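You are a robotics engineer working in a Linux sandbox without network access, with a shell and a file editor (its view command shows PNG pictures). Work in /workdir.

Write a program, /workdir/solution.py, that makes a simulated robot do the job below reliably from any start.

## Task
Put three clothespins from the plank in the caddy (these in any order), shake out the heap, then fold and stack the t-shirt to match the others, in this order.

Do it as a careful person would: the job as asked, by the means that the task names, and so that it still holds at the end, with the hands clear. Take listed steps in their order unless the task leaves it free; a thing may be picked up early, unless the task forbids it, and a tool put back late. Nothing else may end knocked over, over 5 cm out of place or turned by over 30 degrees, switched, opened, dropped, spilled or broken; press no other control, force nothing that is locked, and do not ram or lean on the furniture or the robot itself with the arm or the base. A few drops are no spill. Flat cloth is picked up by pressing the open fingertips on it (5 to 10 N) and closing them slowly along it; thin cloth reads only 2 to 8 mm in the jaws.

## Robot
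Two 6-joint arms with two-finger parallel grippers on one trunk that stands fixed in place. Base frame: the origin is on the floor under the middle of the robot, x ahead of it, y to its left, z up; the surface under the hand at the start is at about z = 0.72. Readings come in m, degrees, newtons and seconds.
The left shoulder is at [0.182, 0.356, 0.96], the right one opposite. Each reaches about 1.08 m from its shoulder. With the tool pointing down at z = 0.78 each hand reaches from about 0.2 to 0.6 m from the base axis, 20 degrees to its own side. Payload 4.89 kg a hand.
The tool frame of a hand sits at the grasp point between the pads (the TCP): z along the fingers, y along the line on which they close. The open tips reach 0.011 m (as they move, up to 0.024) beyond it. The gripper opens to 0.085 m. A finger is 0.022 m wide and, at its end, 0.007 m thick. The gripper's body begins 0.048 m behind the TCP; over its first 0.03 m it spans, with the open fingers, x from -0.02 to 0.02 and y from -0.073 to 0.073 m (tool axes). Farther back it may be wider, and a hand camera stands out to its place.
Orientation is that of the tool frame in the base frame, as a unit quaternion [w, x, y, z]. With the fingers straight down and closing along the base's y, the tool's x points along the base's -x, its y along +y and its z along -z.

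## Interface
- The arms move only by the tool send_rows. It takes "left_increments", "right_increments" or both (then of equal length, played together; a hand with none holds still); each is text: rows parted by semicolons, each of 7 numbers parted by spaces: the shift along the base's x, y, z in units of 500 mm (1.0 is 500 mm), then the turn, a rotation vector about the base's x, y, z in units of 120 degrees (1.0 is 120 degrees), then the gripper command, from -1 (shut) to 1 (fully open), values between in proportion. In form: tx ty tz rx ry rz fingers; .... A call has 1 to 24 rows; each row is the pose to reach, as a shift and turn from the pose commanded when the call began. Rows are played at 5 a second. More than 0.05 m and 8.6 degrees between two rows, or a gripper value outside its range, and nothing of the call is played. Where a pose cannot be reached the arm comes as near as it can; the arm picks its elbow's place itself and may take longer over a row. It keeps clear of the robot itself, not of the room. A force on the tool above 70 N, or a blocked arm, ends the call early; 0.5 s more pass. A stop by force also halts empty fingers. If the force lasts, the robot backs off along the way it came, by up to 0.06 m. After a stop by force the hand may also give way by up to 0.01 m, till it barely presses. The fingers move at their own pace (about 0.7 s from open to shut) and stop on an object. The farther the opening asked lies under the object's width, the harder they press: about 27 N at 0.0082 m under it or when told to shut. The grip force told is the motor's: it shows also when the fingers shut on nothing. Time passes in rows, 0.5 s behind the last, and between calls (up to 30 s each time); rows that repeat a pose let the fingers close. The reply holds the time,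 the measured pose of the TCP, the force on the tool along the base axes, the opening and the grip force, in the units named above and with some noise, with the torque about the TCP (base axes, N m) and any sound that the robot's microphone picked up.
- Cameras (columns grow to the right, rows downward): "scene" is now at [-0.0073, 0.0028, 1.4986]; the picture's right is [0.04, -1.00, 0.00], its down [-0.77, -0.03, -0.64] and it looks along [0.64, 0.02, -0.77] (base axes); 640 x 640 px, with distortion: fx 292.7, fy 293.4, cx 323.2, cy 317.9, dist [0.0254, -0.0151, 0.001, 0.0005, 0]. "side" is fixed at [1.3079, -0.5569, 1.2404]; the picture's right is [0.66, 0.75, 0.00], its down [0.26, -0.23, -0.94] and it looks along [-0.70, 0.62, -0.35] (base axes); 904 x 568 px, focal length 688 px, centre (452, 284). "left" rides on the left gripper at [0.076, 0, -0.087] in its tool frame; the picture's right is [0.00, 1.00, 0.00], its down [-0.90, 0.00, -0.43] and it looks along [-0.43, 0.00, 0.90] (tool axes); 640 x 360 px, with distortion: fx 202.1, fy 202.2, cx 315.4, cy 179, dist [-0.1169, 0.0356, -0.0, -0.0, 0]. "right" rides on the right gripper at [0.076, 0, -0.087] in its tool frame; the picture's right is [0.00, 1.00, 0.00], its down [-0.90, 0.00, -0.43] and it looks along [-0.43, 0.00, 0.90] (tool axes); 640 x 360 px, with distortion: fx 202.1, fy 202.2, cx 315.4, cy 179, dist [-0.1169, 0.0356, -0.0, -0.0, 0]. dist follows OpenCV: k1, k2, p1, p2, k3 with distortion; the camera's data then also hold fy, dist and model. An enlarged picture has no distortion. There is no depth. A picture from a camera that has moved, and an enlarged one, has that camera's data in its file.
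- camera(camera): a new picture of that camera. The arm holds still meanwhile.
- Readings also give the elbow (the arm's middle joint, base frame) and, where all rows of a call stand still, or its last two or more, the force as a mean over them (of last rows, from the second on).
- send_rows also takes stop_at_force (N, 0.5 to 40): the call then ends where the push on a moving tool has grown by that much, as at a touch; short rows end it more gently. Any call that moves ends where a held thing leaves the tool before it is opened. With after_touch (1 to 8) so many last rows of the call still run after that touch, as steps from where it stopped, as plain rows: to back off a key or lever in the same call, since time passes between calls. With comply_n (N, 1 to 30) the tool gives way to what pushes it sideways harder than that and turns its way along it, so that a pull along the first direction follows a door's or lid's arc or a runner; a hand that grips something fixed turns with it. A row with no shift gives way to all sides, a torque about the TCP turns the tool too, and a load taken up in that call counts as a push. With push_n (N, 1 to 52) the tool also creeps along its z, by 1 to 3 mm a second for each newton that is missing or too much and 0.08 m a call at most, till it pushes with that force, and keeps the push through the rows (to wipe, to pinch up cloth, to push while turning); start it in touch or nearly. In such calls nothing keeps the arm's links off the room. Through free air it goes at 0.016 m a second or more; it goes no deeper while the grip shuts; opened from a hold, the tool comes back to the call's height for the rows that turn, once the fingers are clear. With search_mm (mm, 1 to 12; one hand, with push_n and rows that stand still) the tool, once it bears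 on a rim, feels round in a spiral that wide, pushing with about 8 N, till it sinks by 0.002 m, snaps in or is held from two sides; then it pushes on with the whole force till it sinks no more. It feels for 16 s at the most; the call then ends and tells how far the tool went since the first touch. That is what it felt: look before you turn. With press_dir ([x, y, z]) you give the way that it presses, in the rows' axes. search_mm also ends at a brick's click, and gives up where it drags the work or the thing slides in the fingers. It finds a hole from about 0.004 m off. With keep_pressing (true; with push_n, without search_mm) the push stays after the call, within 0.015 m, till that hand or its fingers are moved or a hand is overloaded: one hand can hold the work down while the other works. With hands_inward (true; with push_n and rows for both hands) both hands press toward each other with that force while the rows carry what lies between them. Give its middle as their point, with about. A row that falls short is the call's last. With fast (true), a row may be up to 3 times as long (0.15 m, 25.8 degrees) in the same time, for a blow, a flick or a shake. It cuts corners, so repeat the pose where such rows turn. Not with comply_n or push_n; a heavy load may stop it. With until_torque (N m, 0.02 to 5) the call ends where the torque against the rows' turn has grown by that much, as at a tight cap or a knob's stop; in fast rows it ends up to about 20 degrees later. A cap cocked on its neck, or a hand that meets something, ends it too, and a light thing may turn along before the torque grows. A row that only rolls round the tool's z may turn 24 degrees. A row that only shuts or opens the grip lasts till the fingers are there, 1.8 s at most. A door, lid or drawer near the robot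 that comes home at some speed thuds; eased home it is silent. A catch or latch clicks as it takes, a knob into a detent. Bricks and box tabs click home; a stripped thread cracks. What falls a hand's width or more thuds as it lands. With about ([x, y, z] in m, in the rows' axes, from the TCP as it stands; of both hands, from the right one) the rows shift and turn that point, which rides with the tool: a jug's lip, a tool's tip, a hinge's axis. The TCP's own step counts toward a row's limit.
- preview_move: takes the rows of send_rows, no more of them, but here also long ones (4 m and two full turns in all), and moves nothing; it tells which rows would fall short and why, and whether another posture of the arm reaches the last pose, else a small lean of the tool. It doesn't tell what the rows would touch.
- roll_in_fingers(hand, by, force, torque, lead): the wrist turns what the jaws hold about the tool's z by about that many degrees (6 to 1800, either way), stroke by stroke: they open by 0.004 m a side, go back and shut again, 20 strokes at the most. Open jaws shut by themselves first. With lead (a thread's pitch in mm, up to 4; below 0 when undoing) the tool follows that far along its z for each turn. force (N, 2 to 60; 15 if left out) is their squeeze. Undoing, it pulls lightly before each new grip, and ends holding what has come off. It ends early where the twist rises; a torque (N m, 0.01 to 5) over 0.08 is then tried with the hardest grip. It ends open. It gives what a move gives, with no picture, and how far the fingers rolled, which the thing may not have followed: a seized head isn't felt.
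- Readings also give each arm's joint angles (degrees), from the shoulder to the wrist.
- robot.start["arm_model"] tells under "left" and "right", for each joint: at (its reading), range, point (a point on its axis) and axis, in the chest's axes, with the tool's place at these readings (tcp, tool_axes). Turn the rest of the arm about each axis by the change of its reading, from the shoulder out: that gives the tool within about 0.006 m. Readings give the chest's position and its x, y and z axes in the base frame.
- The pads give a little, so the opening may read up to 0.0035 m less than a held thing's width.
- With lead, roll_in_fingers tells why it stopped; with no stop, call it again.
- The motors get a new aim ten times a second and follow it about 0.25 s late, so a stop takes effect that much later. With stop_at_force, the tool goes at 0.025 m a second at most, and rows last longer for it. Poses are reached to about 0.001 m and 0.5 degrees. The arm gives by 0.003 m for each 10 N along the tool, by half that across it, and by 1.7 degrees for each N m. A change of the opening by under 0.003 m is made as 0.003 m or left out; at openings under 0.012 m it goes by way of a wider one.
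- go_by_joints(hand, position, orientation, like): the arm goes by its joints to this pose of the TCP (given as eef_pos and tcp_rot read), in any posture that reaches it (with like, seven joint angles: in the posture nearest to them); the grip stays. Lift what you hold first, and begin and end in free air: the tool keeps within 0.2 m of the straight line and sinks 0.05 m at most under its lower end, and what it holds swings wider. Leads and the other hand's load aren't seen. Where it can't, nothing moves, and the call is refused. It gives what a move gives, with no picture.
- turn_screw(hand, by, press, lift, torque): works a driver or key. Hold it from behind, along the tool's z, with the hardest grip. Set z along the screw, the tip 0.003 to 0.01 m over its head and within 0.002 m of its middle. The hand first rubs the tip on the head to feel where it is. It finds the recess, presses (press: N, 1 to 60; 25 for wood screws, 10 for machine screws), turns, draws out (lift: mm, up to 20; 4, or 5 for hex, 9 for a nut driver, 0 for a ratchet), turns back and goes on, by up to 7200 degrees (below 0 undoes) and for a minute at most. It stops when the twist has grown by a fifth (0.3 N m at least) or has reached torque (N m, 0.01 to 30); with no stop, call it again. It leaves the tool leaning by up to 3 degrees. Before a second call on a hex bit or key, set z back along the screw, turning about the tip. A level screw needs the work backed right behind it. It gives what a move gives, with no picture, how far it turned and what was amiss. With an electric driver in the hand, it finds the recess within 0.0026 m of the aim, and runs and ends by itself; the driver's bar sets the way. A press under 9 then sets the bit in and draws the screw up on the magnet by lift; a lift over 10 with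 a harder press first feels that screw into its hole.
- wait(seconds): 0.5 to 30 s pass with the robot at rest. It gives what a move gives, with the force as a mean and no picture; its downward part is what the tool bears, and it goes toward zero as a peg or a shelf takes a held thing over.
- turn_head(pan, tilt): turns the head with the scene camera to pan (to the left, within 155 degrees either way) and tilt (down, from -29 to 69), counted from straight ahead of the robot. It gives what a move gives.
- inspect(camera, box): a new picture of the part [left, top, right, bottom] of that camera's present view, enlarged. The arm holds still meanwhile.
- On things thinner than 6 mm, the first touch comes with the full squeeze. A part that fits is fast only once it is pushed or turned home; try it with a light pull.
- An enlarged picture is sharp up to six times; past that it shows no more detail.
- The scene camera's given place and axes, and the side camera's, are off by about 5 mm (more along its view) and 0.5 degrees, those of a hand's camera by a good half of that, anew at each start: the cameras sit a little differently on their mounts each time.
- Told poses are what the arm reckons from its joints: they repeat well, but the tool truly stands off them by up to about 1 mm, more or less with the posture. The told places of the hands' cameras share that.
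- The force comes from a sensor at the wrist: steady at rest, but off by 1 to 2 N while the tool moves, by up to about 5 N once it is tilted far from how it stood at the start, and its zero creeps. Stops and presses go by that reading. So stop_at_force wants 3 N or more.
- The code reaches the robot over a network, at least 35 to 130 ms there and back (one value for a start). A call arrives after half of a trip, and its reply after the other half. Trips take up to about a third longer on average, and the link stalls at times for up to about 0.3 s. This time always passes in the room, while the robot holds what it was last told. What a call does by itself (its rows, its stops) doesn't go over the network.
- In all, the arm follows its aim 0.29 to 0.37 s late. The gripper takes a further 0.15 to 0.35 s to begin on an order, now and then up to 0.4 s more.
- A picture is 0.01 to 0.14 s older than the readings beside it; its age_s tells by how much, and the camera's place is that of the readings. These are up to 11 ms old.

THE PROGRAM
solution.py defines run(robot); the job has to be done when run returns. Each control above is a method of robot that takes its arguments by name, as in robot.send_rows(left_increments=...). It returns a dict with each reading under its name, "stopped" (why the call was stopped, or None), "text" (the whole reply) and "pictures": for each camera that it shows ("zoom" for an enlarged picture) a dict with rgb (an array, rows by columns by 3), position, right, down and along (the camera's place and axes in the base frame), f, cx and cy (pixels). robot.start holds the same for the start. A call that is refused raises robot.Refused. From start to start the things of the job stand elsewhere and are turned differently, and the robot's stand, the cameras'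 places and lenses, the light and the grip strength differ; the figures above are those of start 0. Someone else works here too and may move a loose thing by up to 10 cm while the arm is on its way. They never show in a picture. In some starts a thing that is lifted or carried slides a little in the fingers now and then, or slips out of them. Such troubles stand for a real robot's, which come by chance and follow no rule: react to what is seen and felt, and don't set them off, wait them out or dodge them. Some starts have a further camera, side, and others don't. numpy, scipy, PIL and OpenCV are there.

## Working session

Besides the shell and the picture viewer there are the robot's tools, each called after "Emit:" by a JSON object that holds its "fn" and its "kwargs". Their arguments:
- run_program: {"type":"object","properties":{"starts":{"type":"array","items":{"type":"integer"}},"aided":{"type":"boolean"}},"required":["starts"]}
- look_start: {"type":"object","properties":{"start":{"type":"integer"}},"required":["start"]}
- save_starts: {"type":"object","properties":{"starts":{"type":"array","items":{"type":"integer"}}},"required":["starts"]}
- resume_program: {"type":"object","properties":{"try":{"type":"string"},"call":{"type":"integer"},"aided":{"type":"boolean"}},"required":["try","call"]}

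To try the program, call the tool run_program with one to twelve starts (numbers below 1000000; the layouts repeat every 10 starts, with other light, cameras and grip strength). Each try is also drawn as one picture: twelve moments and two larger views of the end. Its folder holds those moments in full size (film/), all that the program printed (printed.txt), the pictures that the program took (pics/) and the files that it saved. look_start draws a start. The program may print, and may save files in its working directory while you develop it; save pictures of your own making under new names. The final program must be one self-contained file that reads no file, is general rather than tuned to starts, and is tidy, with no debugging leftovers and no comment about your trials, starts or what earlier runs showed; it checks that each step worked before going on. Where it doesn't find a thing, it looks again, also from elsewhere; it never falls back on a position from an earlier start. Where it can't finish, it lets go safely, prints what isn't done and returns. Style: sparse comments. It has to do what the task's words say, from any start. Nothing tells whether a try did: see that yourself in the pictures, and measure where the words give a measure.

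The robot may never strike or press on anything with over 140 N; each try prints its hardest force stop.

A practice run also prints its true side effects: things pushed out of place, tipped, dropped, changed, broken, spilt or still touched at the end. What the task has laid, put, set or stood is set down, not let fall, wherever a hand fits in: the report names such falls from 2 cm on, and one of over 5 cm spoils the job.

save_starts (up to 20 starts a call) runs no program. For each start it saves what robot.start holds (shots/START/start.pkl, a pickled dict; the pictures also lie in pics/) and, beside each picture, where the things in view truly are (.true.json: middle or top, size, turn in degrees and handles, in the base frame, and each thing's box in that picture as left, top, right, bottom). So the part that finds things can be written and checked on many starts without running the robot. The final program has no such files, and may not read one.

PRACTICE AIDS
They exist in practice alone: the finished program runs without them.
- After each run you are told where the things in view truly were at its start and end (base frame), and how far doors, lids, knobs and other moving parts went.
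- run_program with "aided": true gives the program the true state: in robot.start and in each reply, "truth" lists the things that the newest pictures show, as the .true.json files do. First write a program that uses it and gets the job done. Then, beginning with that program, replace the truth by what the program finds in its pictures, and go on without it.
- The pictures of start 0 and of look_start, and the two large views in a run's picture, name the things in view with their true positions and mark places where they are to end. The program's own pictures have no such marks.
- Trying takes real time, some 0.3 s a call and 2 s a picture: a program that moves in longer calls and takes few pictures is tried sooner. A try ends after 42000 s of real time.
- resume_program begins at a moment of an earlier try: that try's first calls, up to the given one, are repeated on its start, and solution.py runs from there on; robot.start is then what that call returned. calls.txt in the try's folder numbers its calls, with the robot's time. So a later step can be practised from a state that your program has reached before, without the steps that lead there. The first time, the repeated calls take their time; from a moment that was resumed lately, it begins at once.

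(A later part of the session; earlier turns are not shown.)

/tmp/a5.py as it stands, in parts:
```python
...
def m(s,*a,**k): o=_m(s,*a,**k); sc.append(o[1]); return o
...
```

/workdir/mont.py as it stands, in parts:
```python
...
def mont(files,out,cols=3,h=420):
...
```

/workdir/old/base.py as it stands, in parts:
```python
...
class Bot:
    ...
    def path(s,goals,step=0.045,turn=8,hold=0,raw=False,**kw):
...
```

View /workdir/v/m.jpg

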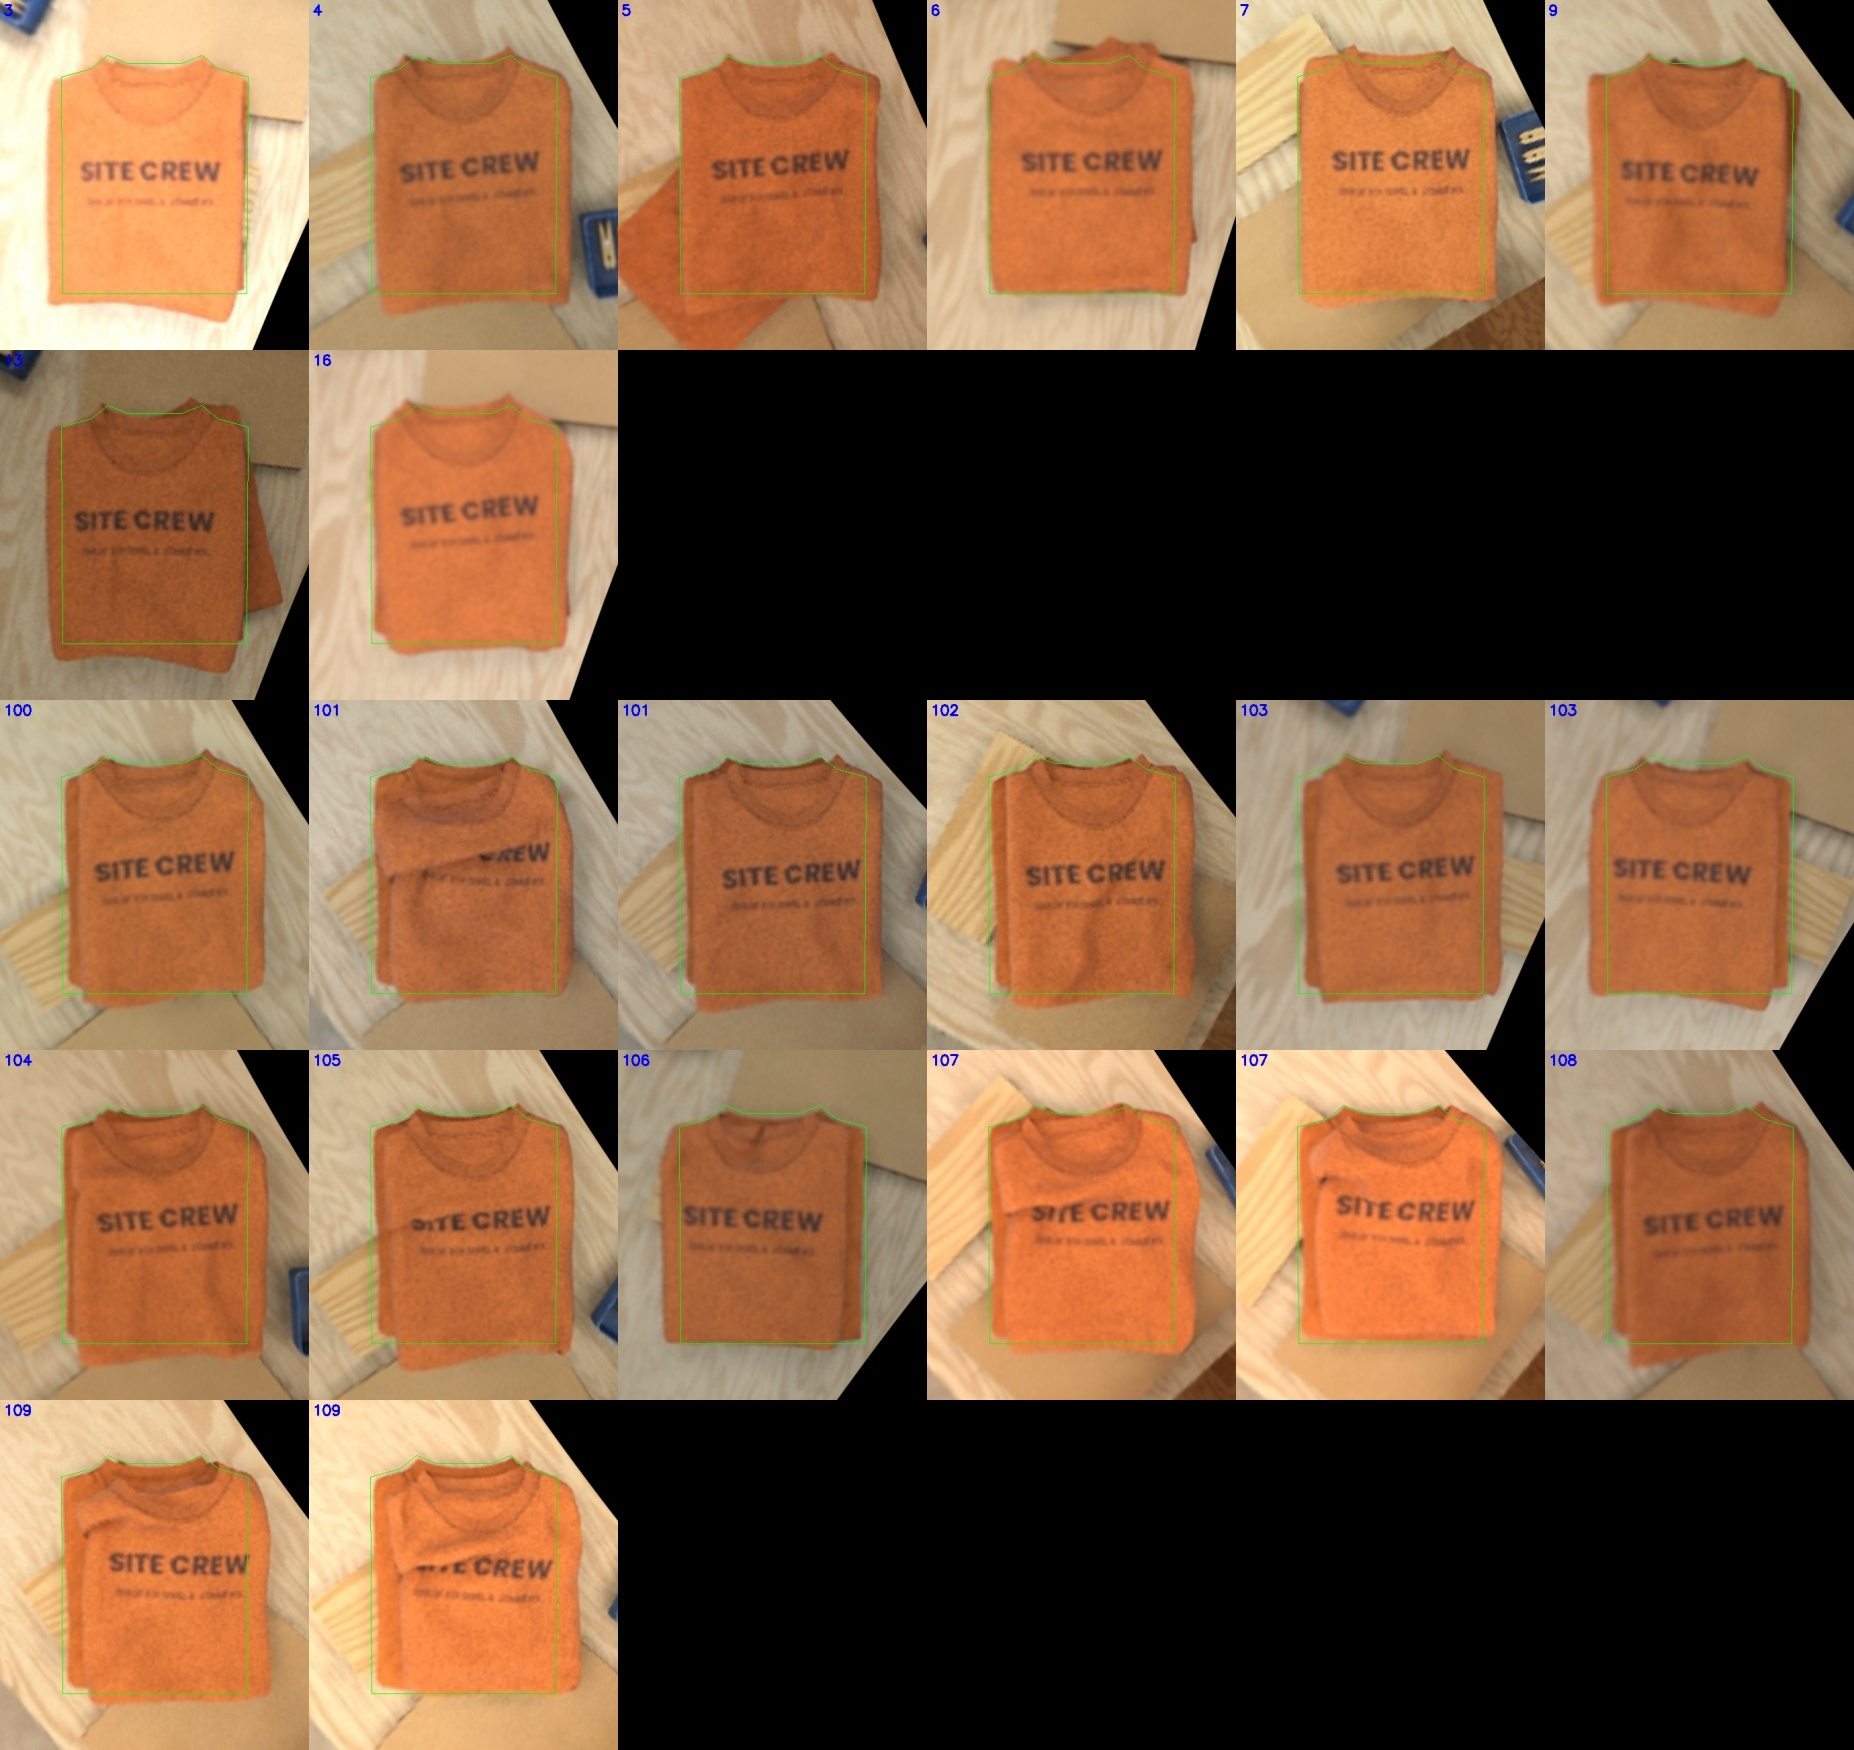

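```bash
cd /workdir && ls -la old; ls runs/016_start4 | grep -v jpg; for f in runs/016_start4/solution.py runs/016_start4/*.py; do [ -f $f ] && grep -n "^DRAPE\|^CREASES\|^WAISTLINE\|^PILE_Z\|^PILE =" $f; done; for d in old/src*; do echo $d; grep -h "^DRAPE\|^CREASES\|^WAISTLINE\|^PILE_Z\|STACKED_Z *=" $d/*.py; done; grep -A60 "^> stack" runs/016_start7/log.txt | grep "^stops\|^lay\|> stack" | cut -c1-420; grep "< see_pile" runs/016_start7/log.txt | head -9; grep -A40 "^> stack" runs/023_start107/log.txt | head -42 | cut -c1-420
```

```text
total 60
drwxr-xr-x  7 agent agent 4096 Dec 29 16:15 .
drwxr-xr-x 10 agent agent 4096 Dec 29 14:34 ..
-rw-r--r--  1 agent agent 8394 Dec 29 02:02 base.py
-rw-r--r--  1 agent agent  881 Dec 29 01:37 e1.py
-rw-r--r--  1 agent agent 1128 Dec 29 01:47 e2.py
-rw-r--r--  1 agent agent 2529 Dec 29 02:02 e3.py
-rwxr-xr-x  1 agent agent   41 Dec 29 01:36 mk.sh
-rw-r--r--  1 agent agent 1646 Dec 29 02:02 mock.py
drwxr-xr-x  2 agent agent 4096 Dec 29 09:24 src1
drwxr-xr-x  2 agent agent 4096 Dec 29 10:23 src2
drwxr-xr-x  2 agent agent 4096 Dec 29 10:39 src3
drwxr-xr-x  2 agent agent 4096 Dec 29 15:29 src4
drwxr-xr-x  2 agent agent 4096 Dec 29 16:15 src5
calls.txt
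film
film.png
log.txt
pics
printed.txt
solution.py
511:PILE = mirrored([(-0.166, 0.04), (-0.178, 0.07), (-0.158, 0.095), (-0.146, 0.139), (0.176, 0.137)])
512:PILE_Z = TABLE_Z + 0.053
861:CREASES = [((-0.05, s * CREASE), (FOLD - 0.025, s * CREASE)) for s in (1, -1)]
865:DRAPE = [(-0.025, 0.56), (0.215, 0.336), (0.305, 0.306), (0.275, 0.3), (0.0, 0.022)]
511:PILE = mirrored([(-0.166, 0.04), (-0.178, 0.07), (-0.158, 0.095), (-0.146, 0.139), (0.176, 0.137)])
512:PILE_Z = TABLE_Z + 0.053
861:CREASES = [((-0.05, s * CREASE), (FOLD - 0.025, s * CREASE)) for s in (1, -1)]
865:DRAPE = [(-0.025, 0.56), (0.215, 0.336), (0.305, 0.306), (0.275, 0.3), (0.0, 0.022)]
old/src1
old/src2
PILE_Z = TABLE_Z + 0.053
old/src3
PILE_Z = TABLE_Z + 0.053
CREASES = [((-0.05, s * CREASE), (FOLD - 0.025, s * CREASE)) for s in (1, -1)]
DRAPE = [(-0.025, 0.56), (0.215, 0.336), (0.305, 0.306), (0.275, 0.3), (0.0, 0.022)]
old/src4
PILE_Z = TABLE_Z + 0.053
CREASES = [((-0.05, s * CREASE), (FOLD - 0.025, s * CREASE)) for s in (1, -1)]
DRAPE = [(-0.047, 0.555), (0.193, 0.331), (0.29, 0.293), (0.26, 0.287), (0.0, 0.022)]
STACKED_Z = PILE_Z + 0.008
STACKED_Z=PILE_Z-.012
old/src5
WAISTLINE, FOLD, CREASE, PRINT_LENGTH = 0.183, 0.188, 0.138, 0.205
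PILE_Z, STACKED_Z, CHEST = TABLE_Z + 0.053, TABLE_Z + 0.061, -0.011
CREASES = [((-0.05, s * CREASE), (FOLD - 0.025, s * CREASE)) for s in (1, -1)]
DRAPE = [(-0.047, 0.555), (0.193, 0.331), (0.29, 0.293), (0.26, 0.287), (0.0, 0.022)]
STACKED_Z=PILE_Z-.012
> stack (Box([ 0.642 -0.14 ] 52.6 0.000 0.000)) 
stops [ 0.571  0.488 58.951  0.237  1.393  0.     0.085] [ 0.571  0.488 58.951  0.237  1.328 -0.     0.04 ] [ 0.777  0.364 58.951  0.237  1.104 -0.     0.04 ] [ 0.854  0.318 58.951  0.237  1.074 -0.     0.04 ] [ 0.828  0.333 58.951  0.237  1.068 -0.     0.04 ] [  0.593   0.475  58.951   0.237   0.79  -22.      0.04 ] [  0.593   0.475  58.951   0.237   0.79  -22.      0.04 ]
lay True {left: [-30.   0.], right: [34.  0.]} [0.691 0.384]
< see_pile Box([0.838 0.449] 4.5 0.354 0.278)
< see_pile Box([0.839 0.448] 4.5 0.354 0.278)
< see_pile Box([0.727 0.296] 28.3 0.354 0.278)
< see_pile Box([0.68  0.366] 59.0 0.354 0.278)
< see_pile Box([0.667 0.356] 56.7 0.354 0.278)
< see_pile Box([0.736 0.381] 38.9 0.354 0.278)
< see_pile Box([0.789 0.404] 16.7 0.354 0.278)
> stack (Box([ 0.627 -0.16 ] 51.7 0.000 0.000)) 
> pinch_line ([ 0.554 -0.031 51.748  0.213  0.72   0.     0.085], 0.065) 
  [145 send w342 t279.2+9.2] rows 22 l [0.62  0.053 0.749] F[-1.1 -1.1 12.5] g0.0072/25 r [ 0.489 -0.114  0.75 ] F[-1.   2.5 17.4] g0.0076/23
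  [146 send w338 t288.4+5.6] rows 24 l [0.697 0.565 1.418] F[-2.7 -2.5  0.1] g0.0068/24 r [0.545 0.391 1.399] F[1.9 2.1 1.7] g0.0072/21
stops [ 0.633  0.489 47.49   0.217  1.393  0.     0.085] [ 0.633  0.489 47.49   0.217  1.323 -0.     0.04 ] [ 0.81   0.327 47.49   0.217  1.099 -0.     0.04 ] [ 0.882  0.262 47.49   0.217  1.061 -0.     0.04 ] [ 0.86   0.282 47.49   0.217  1.055 -0.     0.04 ] [  0.664   0.453  47.49    0.217   0.79  -22.      0.04 ] [  0.664   0.453  47.49    0.217   0.79  -22.      0.04 ]
  [147 send w57 t294.0+1.0] rows 1 l [0.697 0.565 1.417] F[-2.4 -2.7  0.1] g0.0068/24 r [0.546 0.392 1.399] F[2.  1.9 1.7] g0.0072/21
  [148 insp w10 t295.0+0.0] side
  [149 insp w9 t295.0+0.0] scene
snap 7 stack0
  [150 send w215 t295.0+4.4] rows 12 l [0.881 0.406 1.124] F[-0.6  0.1 -0.4] g0.0068/24 r [0.727 0.241 1.12 ] F[-0.1  0.1  1.2] g0.0072/21
  [151 insp w6 t299.4+0.0] side
  [152 insp w8 t299.4+0.0] scene
snap 8 stack2
  [153 send w75 t299.4+1.6] rows 3 l [0.948 0.34  1.085] F[-0.5  0.  -0.5] g0.0068/24 r [0.798 0.176 1.083] F[-0.7 -0.4  0.7] g0.0072/21
  [154 insp w8 t301.0+0.0] side
  [155 insp w9 t301.0+0.0] scene
snap 9 stack3
  [156 send w115 t301.0+2.1] rows 1 l [0.928 0.362 1.079] F[-0.1 -0.3  0.3] g0.0068/24 r [0.778 0.196 1.077] F[-0.5 -0.1  0.8] g0.0072/21
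  [157 insp w9 t303.1+0.0] side
  [158 insp w9 t303.1+0.0] scene
snap 10 stack4
  [159 send w205 t303.1+3.2] rows 10 l [0.73  0.54  0.813] F[ 0.9 -1.   1.8] g0.0068/23 r [0.58  0.373 0.812] F[0.4 1.1 2.4] g0.0072/21
  [160 insp w10 t306.3+0.0] side
  [161 insp w11 t306.3+0.0] scene
snap 11 stack5
  [162 send w170 t306.3+2.1] rows 1 l [0.73  0.539 0.813] F[ 0.9 -0.7  1.6] g0.0068/24 r [0.579 0.373 0.811] F[0.7 0.4 2.4] g0.0072/21
  [163 send w139 t308.4+2.2] rows 4 l [0.716 0.552 0.918] F[0.7 0.  0.7] g0.0300/0 r [0.555 0.374 0.914] F[-0.4  0.5  0.4] g0.0300/0
lay True {left: [  0. 180.], right: [0. 0.]} [0.75  0.342]
< stack True
< advance True
  [164 send w26 t310.6+2.6] rows 9 r [ 0.45  -0.549  1.273] F[-0.4  0.   1.2] g0.0851/0
  [165 insp w2 t313.2+0.0] side
  [166 insp w2 t313.2+0.0] scene
snap 12 pile
> push_home () 
> see_pile () {z: 0.781}
  [167 send w6 t313.2+1.9] rows 4 l [0.742 0.327 1.183] F[ 0.   0.2 -0.1] g0.0851/0
  [168 came w1 t315.1+0.0] left
< see_pile Box([0.736 0.335] -311.8 0.354 0.278)
> stroke ((0.060, 0.145), -90.000, 0.000, 0.000, 0.175) 
> pushing_poses (arr(13, 2), [-401.76  -403.229 -404.788 -406.442 -408.195 -410.052 -412.017 -414.093 -416.286 -418.597 -421.031 -423.588 -426.271], (Box([0.827 0.445] -355.5 0.370 0.300), Box([0.822 0.149] 3.8 0.320 0.150))) 
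--
```

```bash
cd /workdir && sed -n '/^def drape(pile/,/^def poses_at/p;/    def stack(self/,/    def advance/p;/    def half_frame/,/    def stack/p' runs/016_start4/solution.py; grep -n "^WAIST\|^FOLD\|^CREASE\|CHEST" runs/016_start4/solution.py; for k in 3 4 5 6 7 9 13 16; do echo -n "$k "; grep -A60 "^> stack" runs/016_start$k/log.txt | grep "^lay" | head -1; done; for k in 100 101 102 103 104 105 106 107 108 109; do grep -A40 "^> stack" runs/023_start$k/log.txt | grep "^lay" | sed "s/^/$k /"; done
python3 - <<'EOF'
import cv2,glob,numpy as np,sys
sys.path.insert(0,'/workdir')
from t4 import mont
ims=[]
for run in ('016_start7','023_start107','023_start109'):
    fs=sorted(glob.glob('/workdir/runs/%s/d*_stack*_side.jpg'%run))[:5]
    for f in fs:
        im=cv2.imread(f); h,w=im.shape[:2]; s=420/max(h,w); im=cv2.resize(im,None,fx=s,fy=s,interpolation=cv2.INTER_AREA); c=np.zeros((420,420,3),np.uint8); c[:im.shape[0],:im.shape[1]]=im; cv2.putText(c,run[-8:]+f[-15:-9],(5,20),0,.6,(255,0,0),2); ims.append(c)
mont(ims,'/workdir/v/m.jpg',5,400)
EOF
```

```text
def drape(pile, pair):
    line, side = held_line(Box(pile.at(-0.013), pile.yaw), pair * [1, 0.131 / CREASE]), body_side(pair)
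    line.length += 0.015
    stops = [stop(line, PILE_Z - 0.005 + z, side * back, 0.04, 22 * side * (back == 0)) for back, z in DRAPE]
    return [stop(line, PILE_Z + 0.62, side * DRAPE[0][0])] + stops


def poses_at(hand, stops, pitch, flip):
    def half_frame(self, cloth, frame):
        """The frame of the half-folded shirt, set by its fold; None unless that lies square and in its place."""
        folds = np.array([cloth.ends(frame, 0, aside)[1] for aside in (-0.13, 0, 0.13)])
        necks = np.array([cloth.ends(frame, 0, aside)[0] for aside in (-0.073, 0.073)])
        low, high = cloth.ends(frame, 1, 0.14)
        if np.ptp(folds) > 0.03 or abs(folds.mean() - necks.mean() - 0.365) > 0.02 or min(-low, high) < 0.2:
            return None
        return Box(frame.at(folds.mean() - FOLD), frame.yaw - 0.6 * np.degrees((folds[2] - folds[0]) / 0.26))

    def stack(self, frame):
    def stack(self, frame):
        """Lifts the shirt along one crease, and lays it on the pile with both sides underneath."""
        pile, plans = self.scene.pile, []
        for pair in both_ways(CREASES):
            stops = drape(pile, pair)
            plans.append((self.stack_cost(frame, pair, pile), lifting(held_line(frame, pair), stops[0]), stops, pile))
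        return self.lay(plans, jaw=0.065)

    def put_down(self):
        """After a mishap: lays what still hangs in a hand on the free table, and lifts both hands clear."""
        rig, scene = self.rig, self.scene
        holders = [hand for hand in (scene.outer, scene.inner) if rig.holds(hand)][:1]
        free = [hand for hand in HANDS if hand not in holders]
        rig.move(*self.hands.withdraw(free, OPEN))
        scene.clear(free)
        for hand in holders:
            xy = AXIS[hand] + unit(self.middle - AXIS[hand]) * min(reach(hand, self.middle), 0.88)
            rig.move({hand: to(z=1.55), 'pace': CARRY}, {hand: to(xy), 'pace': CARRY},
                     {hand: to(z=TABLE_Z + 0.1, tilt=(0, 0)), 'pace': 0.06})
            rig.move(*self.hands.withdraw([hand], OPEN))
        self.spot = self.middle if holders else self.spot

    def advance(self, first):
430:FOLD, CREASE, PRINT_LENGTH = 0.197, 0.143, 0.205
860:WAIST = [((FOLD, 0.22), (FOLD, -0.22))]
861:CREASES = [((-0.05, s * CREASE), (FOLD - 0.025, s * CREASE)) for s in (1, -1)]
3 lay True {left: [10.  0.], right: [0. 0.]} [ 0.538 -0.521]
4 lay True {left: [0. 0.], right: [0. 0.]} [0.726 0.381]
5 lay True {left: [0. 0.], right: [0. 0.]} [0.703 0.415]
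6 lay True {left: [34.  0.], right: [0. 0.]} [ 0.583 -0.506]
7 lay True {left: [-30.   0.], right: [34.  0.]} [0.691 0.384]
9 lay True {left: [  0. 180.], right: [0. 0.]} [0.669 0.374]
13 lay True {left: [10.  0.], right: [0. 0.]} [ 0.539 -0.516]
16 lay True {left: [34.  0.], right: [0. 0.]} [ 0.56  -0.523]
100 lay True {left: [  0. 180.], right: [0. 0.]} [0.741 0.421]
101 lay True {left: [0. 0.], right: [0. 0.]} [0.723 0.351]
101 lay True {left: [-10. 180.], right: [0. 0.]} [0.695 0.388]
102 lay True {left: [-10.   0.], right: [27.  0.]} [0.757 0.141]
103 lay True {left: [34.  0.], right: [0. 0.]} [ 0.641 -0.492]
103 lay True {left: [0. 0.], right: [0. 0.]} [ 0.613 -0.49 ]
104 lay True {left: [0. 0.], right: [0. 0.]} [0.736 0.342]
105 lay True {left: [  0. 180.], right: [0. 0.]} [0.745 0.393]
106 lay True {left: [27.  0.], right: [ -20. -180.]} [ 0.522 -0.567]
107 lay True {left: [  0. 180.], right: [0. 0.]} [0.75  0.342]
107 lay True {left: [  0. 180.], right: [0. 0.]} [0.743 0.334]
108 lay True {left: [  0. 180.], right: [0. 0.]} [0.737 0.42 ]
109 lay True {left: [  0. 180.], right: [0. 0.]} [0.739 0.378]
109 lay True {left: [-10. 180.], right: [0. 0.]} [0.696 0.38 ]
```

View /workdir/v/m.jpg

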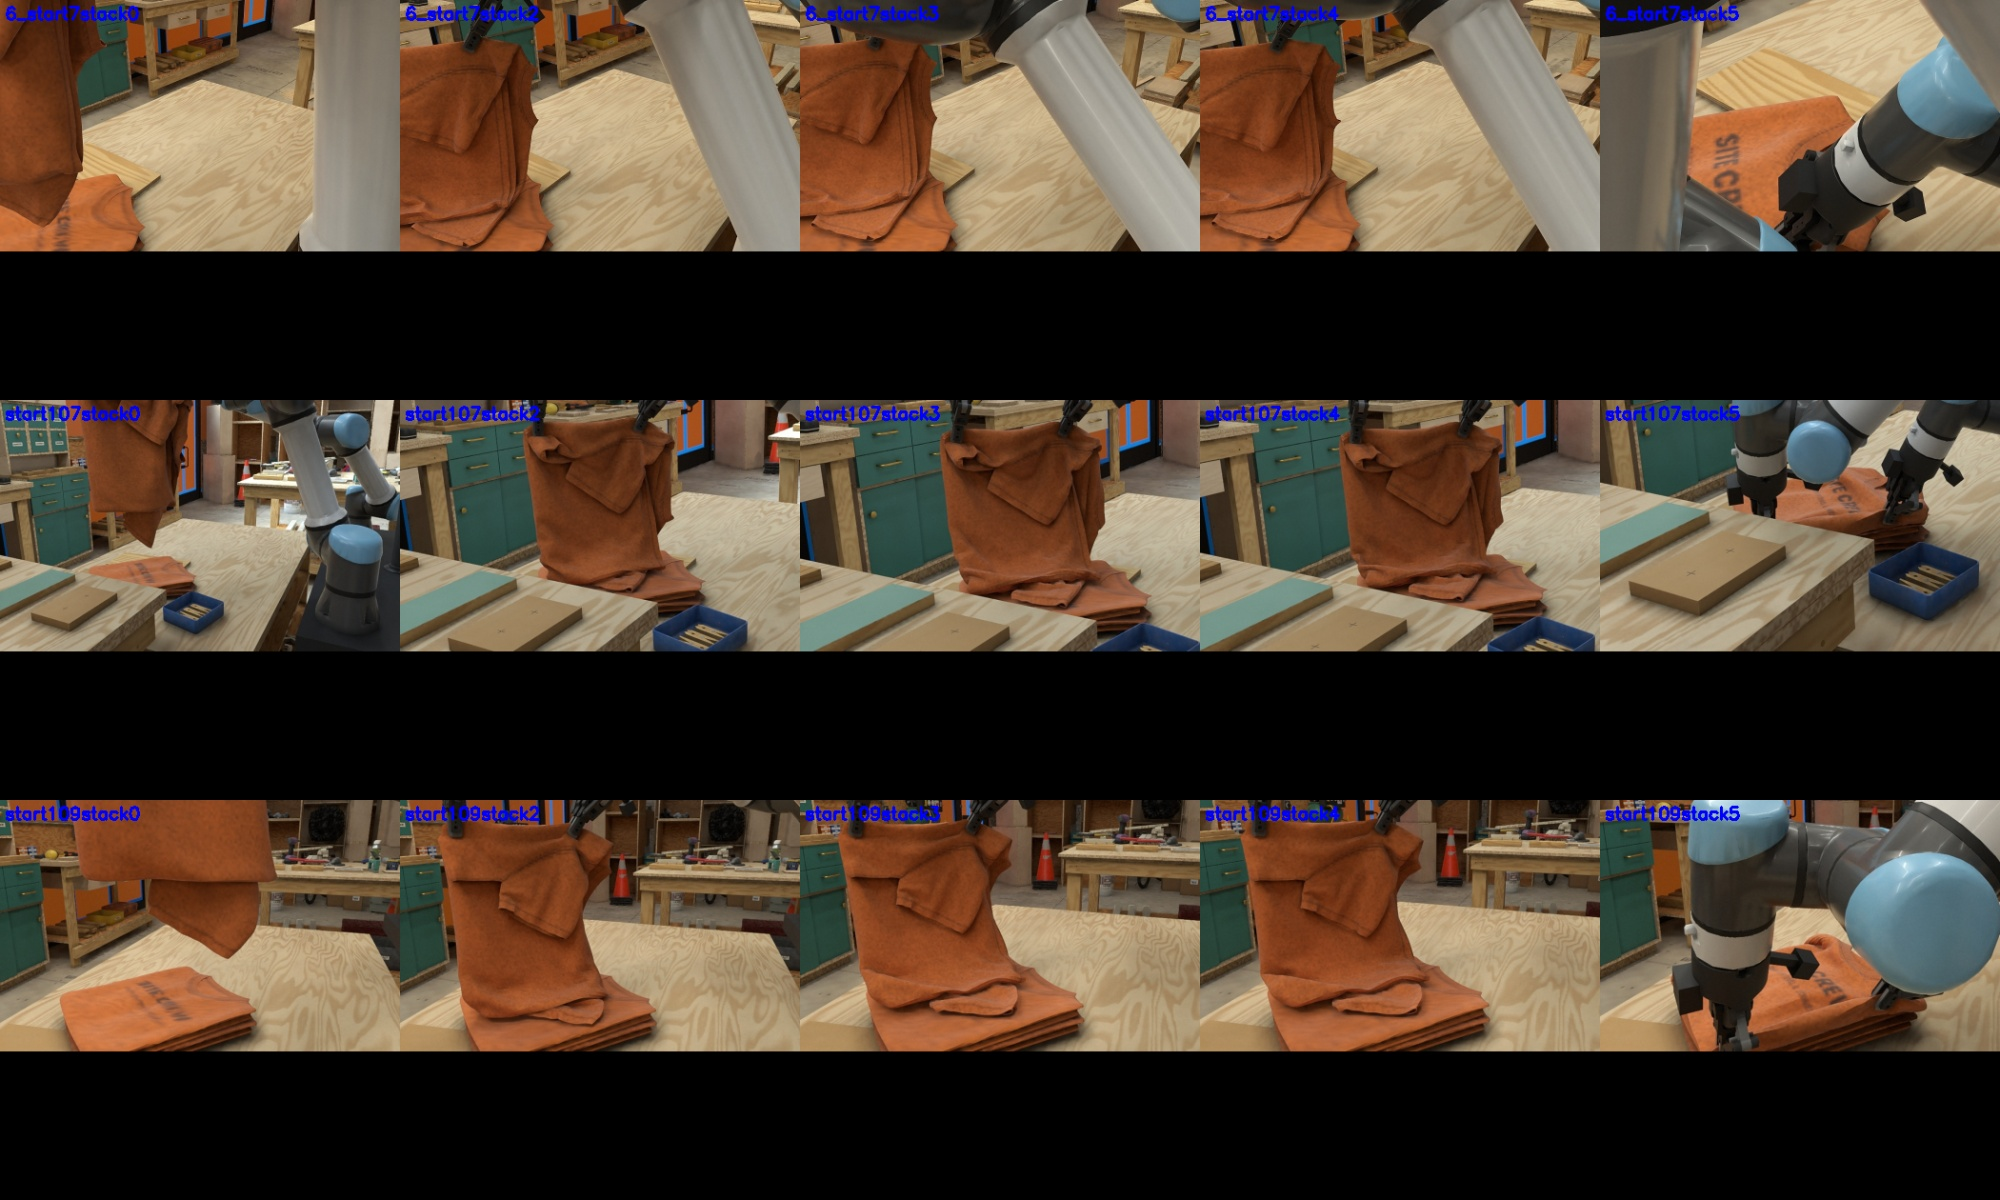

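```bash
cd /workdir && wc -l src/*.py && cat src/g_shirt.py
```

```text
  268 src/a_rig.py
  238 src/b_see.py
  115 src/c_scene.py
  251 src/d_pins.py
  198 src/e_line.py
  193 src/f_pile.py
  287 src/g_shirt.py
    6 src/layouts.py
   71 src/x_debug.py
   49 src/z_dbg.py
   16 src/z_pile.py
    7 src/z_plank.py
   35 src/z_run.py
   21 src/z_test1.py
 1755 total
class Shirt:
    """Shakes the heap out, folds the hem half under, and then the sides as it lays the shirt on the pile."""

    def __init__(self, rig, scene, pile):
        self.rig, self.scene, self.pile, self.hands = rig, scene, pile, Hands(rig, scene)
        self.grid = Grid(scene.table, 0.003, 0.01)
        self.spot = self.middle

    @property
    def limit(self):
        """The y at which the free part of the table begins."""
        scene = self.scene
        return scene.side * max((scene.side * thing.rim()[:, 1]).max() for thing in (scene.caddy, scene.plank, scene.pile))

    @property
    def middle(self):
        return np.array([self.scene.near + 0.4, (self.scene.end + self.limit) / 2])

    def see(self, pictures, z=TABLE_Z + 0.006):
        return Cloth(self.grid, pictures, z, self.scene.pile.distance(self.grid.xy) > 0.04)

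    def overview(self, *before):
        """Both hands look down on the shirt, each from its own side."""
        poses = {}
        for hand, xy in tips_of(Box(self.spot, 90, 0.38)).items():
            xy = AXIS[hand] + unit(xy - AXIS[hand]) * np.clip(reach(hand, xy), 0.35, 0.86)
            poses[hand] = to(xy, TABLE_Z + 0.42, -90 * SIDE[hand], (0, 0), OPEN)
        self.rig.move(*before, poses)
        cloth = self.see([self.rig.picture(hand) for hand in HANDS])
        self.spot = cloth.points.mean(0)
        return cloth

    def take_tip(self, hand, view, score, jaw=0.046, thickest=0.009, z=TABLE_Z + 0.006):
        """Pinches the tip of the cloth that scores highest, with a new look after a miss."""
        for attempt in range(3):
            cloth = self.see([self.scene.look(hand, *view)], z)
            scores = score(cloth.points) - 5 * over(self.scene.table.distance(cloth.points) + 0.02)
            if self.hands.pinch_tip(hand, *cloth.tip(scores), jaw, 45) and (attempt or self.rig.gap(hand) < thickest):
                return cloth
            self.rig.move(*self.hands.withdraw([hand], jaw))
        raise Trouble('the fingers get no hold of the cloth')

    def hang_up(self):
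        """The outer hand lifts the heap by a corner, shakes it and trails it; the inner one takes the lowest tip."""
        rig, scene, hand = self.rig, self.scene, self.scene.outer
        scene.clear([scene.inner])
        self.take_tip(hand, (self.spot, 0.42), lambda xy: norm(xy - xy.mean(0)) - 3 * over(reach(hand, xy) - 0.93),
                      0.06, OPEN, TABLE_Z + 0.015)
        top = np.array([scene.near + 0.14, scene.side * min(scene.side * self.limit + 0.16, 0.04)])
        top[0] = max(top[0], AXIS[hand][0] + np.sqrt(over(0.5 ** 2 - (top[1] - AXIS[hand][1]) ** 2)))
        way = unit(np.array([scene.near + 0.66, scene.end - scene.side * 0.1]) - top)
        start, yaw = rig.pose[hand][:2], rig.nearest_yaw(hand, heading(top - AXIS[hand]), top)
        rig.move({hand: to(z=TABLE_Z + 0.06), 'pace': 0.03}, {hand: to(start + 0.3 * (top - start), 1.15), 'pace': CARRY},
                 {hand: to(top, 1.6, yaw, 45 * arm_plane(hand, top))}, *self.hands.shake([hand], 1.6))
        rig.move({hand: to(top + 0.1 * way, 1.49), 'pace': CARRY}, {hand: to(top + 0.35 * way, 1.31), 'pace': CARRY},
                 {hand: to(top + 0.58 * way, 1.2, tilt=20 * way), 'pace': CARRY})
        tip = top + 0.1 * way
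        self.take_tip(scene.inner, (tip, 0.25, rig.nearest_yaw(scene.inner, heading(way) + 90, tip)), lambda xy: -(xy @ way))

    def stretch_out(self, lifted, line, z, most):
        """Brings both hands up to a line, and shakes the shirt between them before and after pulling it taut."""
        rig, hands = self.rig, self.hands
        rig.move({lifted: to(z=TABLE_Z + 0.06), 'pace': 0.03},
                 {hand: to(xy, z, rig.nearest_yaw(hand, line.yaw, xy), (0, 0)) for hand, xy in tips_of(line).items()},
                 *hands.shake(HANDS, z))
        return hands.tauten(line, z, most)

    def span(self):
        return norm(self.rig.pose['left'][:3] - self.rig.pose['right'][:3])

    def open_diagonal(self):
        """Lays the shirt down between the two corners, and trades one for the corner that trails; tells if the print is up."""
        rig, scene, hands = self.rig, self.scene, self.hands
        line = Box(self.middle + [0.05, scene.side * 0.03], 90, min(self.span(), 0.66))
        line = self.stretch_out(scene.inner, line, 1.36, 0.76)
        low = hands.legs(stop(line, 1.24, -0.17), stop(Box(line.centre, 90, line.length - 0.02), TABLE_Z + 0.04, 0.37, 0.06))
        low[-1][scene.inner][2] += 0.1
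        rig.move(*hands.shake(HANDS, 1.36)[:-1], *low)
        rig.move(*hands.withdraw([scene.outer], 0.05))
        cloth = self.take_tip(scene.outer, (line.at(0, 0.08), 0.4, 0), lambda xy: xy @ toward(-12 * scene.side))
        return bool(cloth.chest)

    def shake_out(self):
        """Ends with the shirt laid flat from a hem corner in the inner hand and a sleeve in the outer one."""
        scene = self.scene
        self.hang_up()
        side = 1 if self.open_diagonal() else -1
        line = self.stretch_out(scene.outer, Box(self.middle, 90, self.span() - 0.04), 1.4, 0.68)
        pair, = [pair for pair in both_ways(FLANKS) if pair[HANDS.index(scene.inner), 0] > FOLD and body_side(pair) == side]
        plans = self.plans(line, pair, SHIRT, line.length, self.places(SHIRT), 10)
        if not self.lay([(cost, [stop(line, 1.4)], stops, frame) for cost, stops, frame in plans], SHIRT):
            raise Trouble('the arms have no room to lay the shirt down')

    def grip_cost(self, line):
        scene, cost = self.scene, awkward(line, 0.87)
        for xy in tips_of(line).values():
            cost = cost + 5 * over(scene.table.distance(xy) + 0.04) + 3 * over(0.05 - np.abs(scene.plank.distance(xy)))
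            cost = cost + 3 * over(0.1 - scene.pile.distance(xy)) + 3 * over(0.08 - scene.caddy.distance(xy))
        return cost

    def stack_cost(self, frame, pair, pile):
        line = held_line(frame, pair)
        return self.grip_cost(line) + drape_cost(pile, pair) + 0.001 * np.abs(line.yaw - held_line(pile, pair).yaw)

    def places(self, shape):
        """Frames in which the shape lies on the free table and can be taken for the next fold, and their costs."""
        scene = self.scene
        x, y, yaw = combinations(np.arange(-0.27, 0.28, 0.03), np.arange(-0.54, 0.55, 0.03), np.arange(0, 360, 7.5))
        frames = Box(scene.table.at(x, y), yaw)
        if shape is HALF:
            cost = np.min([self.stack_cost(frames, pair, self.pile.work) for pair in both_ways(CREASES)], 0)
        else:
            cost = np.min([self.grip_cost(held_line(frames, pair)) for pair in both_ways(WAIST)], 0)
        best = np.argsort(cost + over(scene.table.distance(frames.at(*shape.T[..., None])) + 0.015).mean(0))[:5000]
        cells = square_cells(0.5, 0.09).reshape(-1, 2)
        cells = np.vstack([shape, cells[inward(shape, cells) > 0]])
        frames = Box(frames.centre[best], yaw[best])
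        points = frames.at(*cells.T[..., None])
        each = over(scene.table.distance(points) + 0.015) + 0.01 * (scene.plank.distance(points) < 0.01)
        for thing in (scene.caddy, scene.pile, self.pile.work if shape is HALF else scene.board):
            each += 2 * over(0.06 - thing.distance(points))
        return frames, cost[best] + np.where(np.abs(cells[:, 1]) > 0.25, 0.4, 1) @ each

    @staticmethod
    def plans(start, pair, shape, span, places, count):
        """Different ways to lay the shape down from this hold: the cost, the stops and its frame."""
        frames, cost = places
        side, drop = body_side(pair), np.abs(line_through(*pair).local(shape)[:, 1]).max()
        lines = held_line(frames, pair)
        lines.length = span
        halfway = Box((start.centre + lines.at(0, 0.8 * side * drop)) / 2, (start.yaw + lines.yaw) / 2, span)
        cost = cost + awkward(lines, 0.94) + awkward(lines, 1.0, 0.8 * side * drop) + awkward(halfway, 0.97)
        cost += 0.0003 * np.abs(lines.yaw - start.yaw) + 0.2 * awkward(lines, 1.0, side * (drop + 0.06))
        for best in varied(cost, lines, count, 0.08, 16):
            line, backs = Box(lines.centre[best], lines.yaw[best], span), np.linspace(0.6 * drop, drop + 0.06, 14)
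            high, low = (side * backs[(awkward(line, limit, side * backs) - 0.5 * backs).argmin()] for limit in (0.89, 0.97))
            yield cost[best], [stop(line, TABLE_Z + drop + 0.13, high), stop(line, TABLE_Z + drop + 0.02, low),
                               stop(line, TABLE_Z + 0.76 * drop, 0.8 * side * drop, LAY),
                               stop(line, TABLE_Z + 0.025, 0, LAY, 15 * side)], Box(frames.centre[best], frames.yaw[best])

    def next_effort(self, frame, shape):
        """How hard it will be to take the shape up from there for its next fold."""
        efforts = [300]
        for pair in both_ways(CREASES if shape is HALF else WAIST):
            line = held_line(frame, pair)
            stops = drape(self.pile.work, pair) if shape is HALF else [stop(line, 1.2)]
            if self.grip_cost(line) < 0.45:
                efforts.append(effort_of(self.scene, lifting(line, stops[0]) + stops)[0])
        return min(efforts)

    def lay(self, plans, shape=None, jaw=None):
        """Takes the shirt up unless it is held, shakes it and lays it down by the best plan; False if the arms fit none."""
        rig, hands, best = self.rig, self.hands, (np.inf,)
        for cost, lift, stops, frame in sorted(plans, key=lambda plan: plan[0])[:14]:
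            if cost + 0.03 < best[0]:
                effort, style = effort_of(self.scene, lift + stops, None if jaw else {hand: hands.flip(hand) for hand in HANDS})
                if effort < 160:
                    cost += (effort + (0 if shape is None else self.next_effort(frame, shape))) / 1000
                    best = min(best, (cost, lift, stops, frame, style), key=lambda plan: plan[0])
        if best[0] == np.inf:
            return False
        _, lift, stops, frame, hands.style = best
        if jaw:
            hands.pinch_line(lift[0], jaw)
        rig.move(*hands.legs(*lift[1:], stops[0]), *hands.shake(HANDS, stops[0][4], 0.06))
        if not all(rig.holds(hand) for hand in HANDS):
            raise Trouble('the shirt has slipped')
        rig.move(*hands.legs(*stops, stops[-1]))
        rig.move(*hands.withdraw(HANDS))
        self.spot = frame.at(0.13 if shape is SHIRT else 0.02)
        return True

    def lay_anew(self, holds, shape, jaw):
        """Lays the shape out by the best of these (line, pair, span, cost) holds."""
        places, plans = self.places(shape), []
        for line, pair, span, extra in holds:
            if self.grip_cost(line) < 0.45:
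                plans += [(cost + extra + self.grip_cost(line), lifting(line, stops[0]), stops, frame)
                          for cost, stops, frame in self.plans(line, pair, shape, span, places, 8)]
        return self.lay(plans, shape, jaw)

    def spread(self, cloth, frame, shape):
        """Takes the open shirt by two corners and lays it out again, with the print up."""
        holds = []
        for pair in both_ways(SHOULDERS + (HEM + FLANKS if shape is SHIRT else [])):
            points = np.array([cloth.inset(frame.at(*point)) for point in pair])
            line, missed = line_through(*points), norm(frame.local(points) - pair).sum()
            span = np.clip(norm(pair[0] - pair[1]) - 0.01, line.length + 0.01, line.length + 0.06)
            holds.append((line, frame.local(points) * [1, 1 if cloth.chest else -1], span, missed))
        return self.lay_anew(holds, SHIRT, 0.046)

    def fold_across(self, cloth, frame):
        """Lifts the flat shirt by its waist, and lays it down with the hem half underneath."""
        low, high = cloth.ends(frame, 1, WAISTLINE)
        if min(-low, high) < 0.195 or max(-low, high) > 0.28:
            return False
        pairs = both_ways([((WAISTLINE, min(high, 0.245) - 0.02), (WAISTLINE, max(low, -0.245) + 0.02))])
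        return self.lay_anew([(held_line(frame, pair), pair, 0.465, 0) for pair in pairs], HALF, 0.06)

    def half_frame(self, cloth, frame):
        """The frame of the half-folded shirt, set by its fold; None unless that lies square and in its place."""
        folds = np.array([cloth.ends(frame, 0, aside)[1] for aside in (-0.13, 0, 0.13)])
        necks = np.array([cloth.ends(frame, 0, aside)[0] for aside in (-0.073, 0.073)])
        low, high = cloth.ends(frame, 1, 0.14)
        excess = folds.mean() - necks.mean() - np.ptp(HALF[:, 0])
        if np.ptp(folds) > 0.03 or not -0.016 < excess < 0.022 or min(-low, high) < 0.2:
            return None
        return Box(frame.at(folds.mean() - FOLD - excess / 2), frame.yaw - 0.6 * np.degrees((folds[2] - folds[0]) / 0.26))

    def stack(self, frame):
        """Lifts the shirt along one crease, and lays it on the pile with both sides underneath."""
        pile, plans = self.scene.pile, []
        for pair in both_ways(CREASES):
            stops = drape(pile, pair)
            plans.append((self.stack_cost(frame, pair, pile), lifting(held_line(frame, pair), stops[0]), stops, pile))
        return self.lay(plans, jaw=0.065)

    def lies_neatly(self):
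        """Whether nothing sticks out of the pile, and the lettering is square in its middle."""
        scene, pile = self.scene, self.scene.pile
        cloth = Cloth(Grid(pile, 0.003, 0.15), [scene.look(scene.inner, pile.centre, 0.44)], STACKED_Z)
        chest = cloth.chest or Box(pile.at(CHEST), pile.yaw)
        square = norm(chest.centre - pile.at(CHEST)) < 0.025 and abs(wrap(chest.yaw - pile.yaw, 180)) < 8
        return square and pile.distance(cloth.points).max() < 0.028

    def take_off(self):
        """Lifts the shirt off the pile again, to begin anew."""
        hand, xy = self.scene.inner, self.scene.pile.at(-0.06)
        if not any(self.hands.pinch({hand: to(xy, yaw=heading(xy - AXIS[hand]), tilt=(0, 0))}, 0.06) for _ in range(3)):
            raise Trouble('the shirt lies untidily on the pile')
        self.pile.loaded = False
        self.put_down()

    def put_down(self):
        """After a mishap: lays what still hangs in a hand on the free table, and lifts both hands clear."""
        rig, scene = self.rig, self.scene
        holders = [hand for hand in (scene.outer, scene.inner) if rig.holds(hand)][:1]
        free = [hand for hand in HANDS if hand not in holders]
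        rig.move(*self.hands.withdraw(free, OPEN))
        scene.clear(free)
        for hand in holders:
            xy = AXIS[hand] + unit(self.middle - AXIS[hand]) * min(reach(hand, self.middle), 0.88)
            rig.move({hand: to(z=1.55), 'pace': CARRY}, {hand: to(xy), 'pace': CARRY},
                     {hand: to(z=TABLE_Z + 0.1, tilt=(0, 0)), 'pace': 0.06})
            rig.move(*self.hands.withdraw([hand], OPEN))
        self.spot = self.middle if holders else self.spot

    def advance(self, first):
        """Looks at the shirt and does the step that its state calls for; tells whether it now lies on the pile."""
        cloth = self.overview()
        frame, shape, fit = cloth.pose()
        if fit > 0.68 and not first:
            half = cloth.chest and shape is HALF and self.half_frame(cloth, frame)
            if half and not self.pile.drawn:
                self.scene.clear([self.scene.outer])
                self.pile.draw_out()
                return False
            if half and self.stack(half):
                return True
            if cloth.chest and shape is SHIRT and fit > 0.76 and self.fold_across(cloth, frame):
                return False
            if self.spread(cloth, frame, shape):
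                return False
        self.shake_out()
        return False

    def fold(self):
        for step in range(14):
            try:
                if self.advance(step == 0):
                    return self.scene.clear([self.scene.outer])
            except Trouble:
                self.put_down()
        raise Trouble('the shirt does not come to lie as it should')

    def do(self):
        for again in range(3):
            if again:
                self.take_off()
            self.fold()
            self.pile.loaded = True
            self.pile.push_home()
            if self.lies_neatly():
                return
        raise Trouble('the shirt lies untidily on the pile')
```

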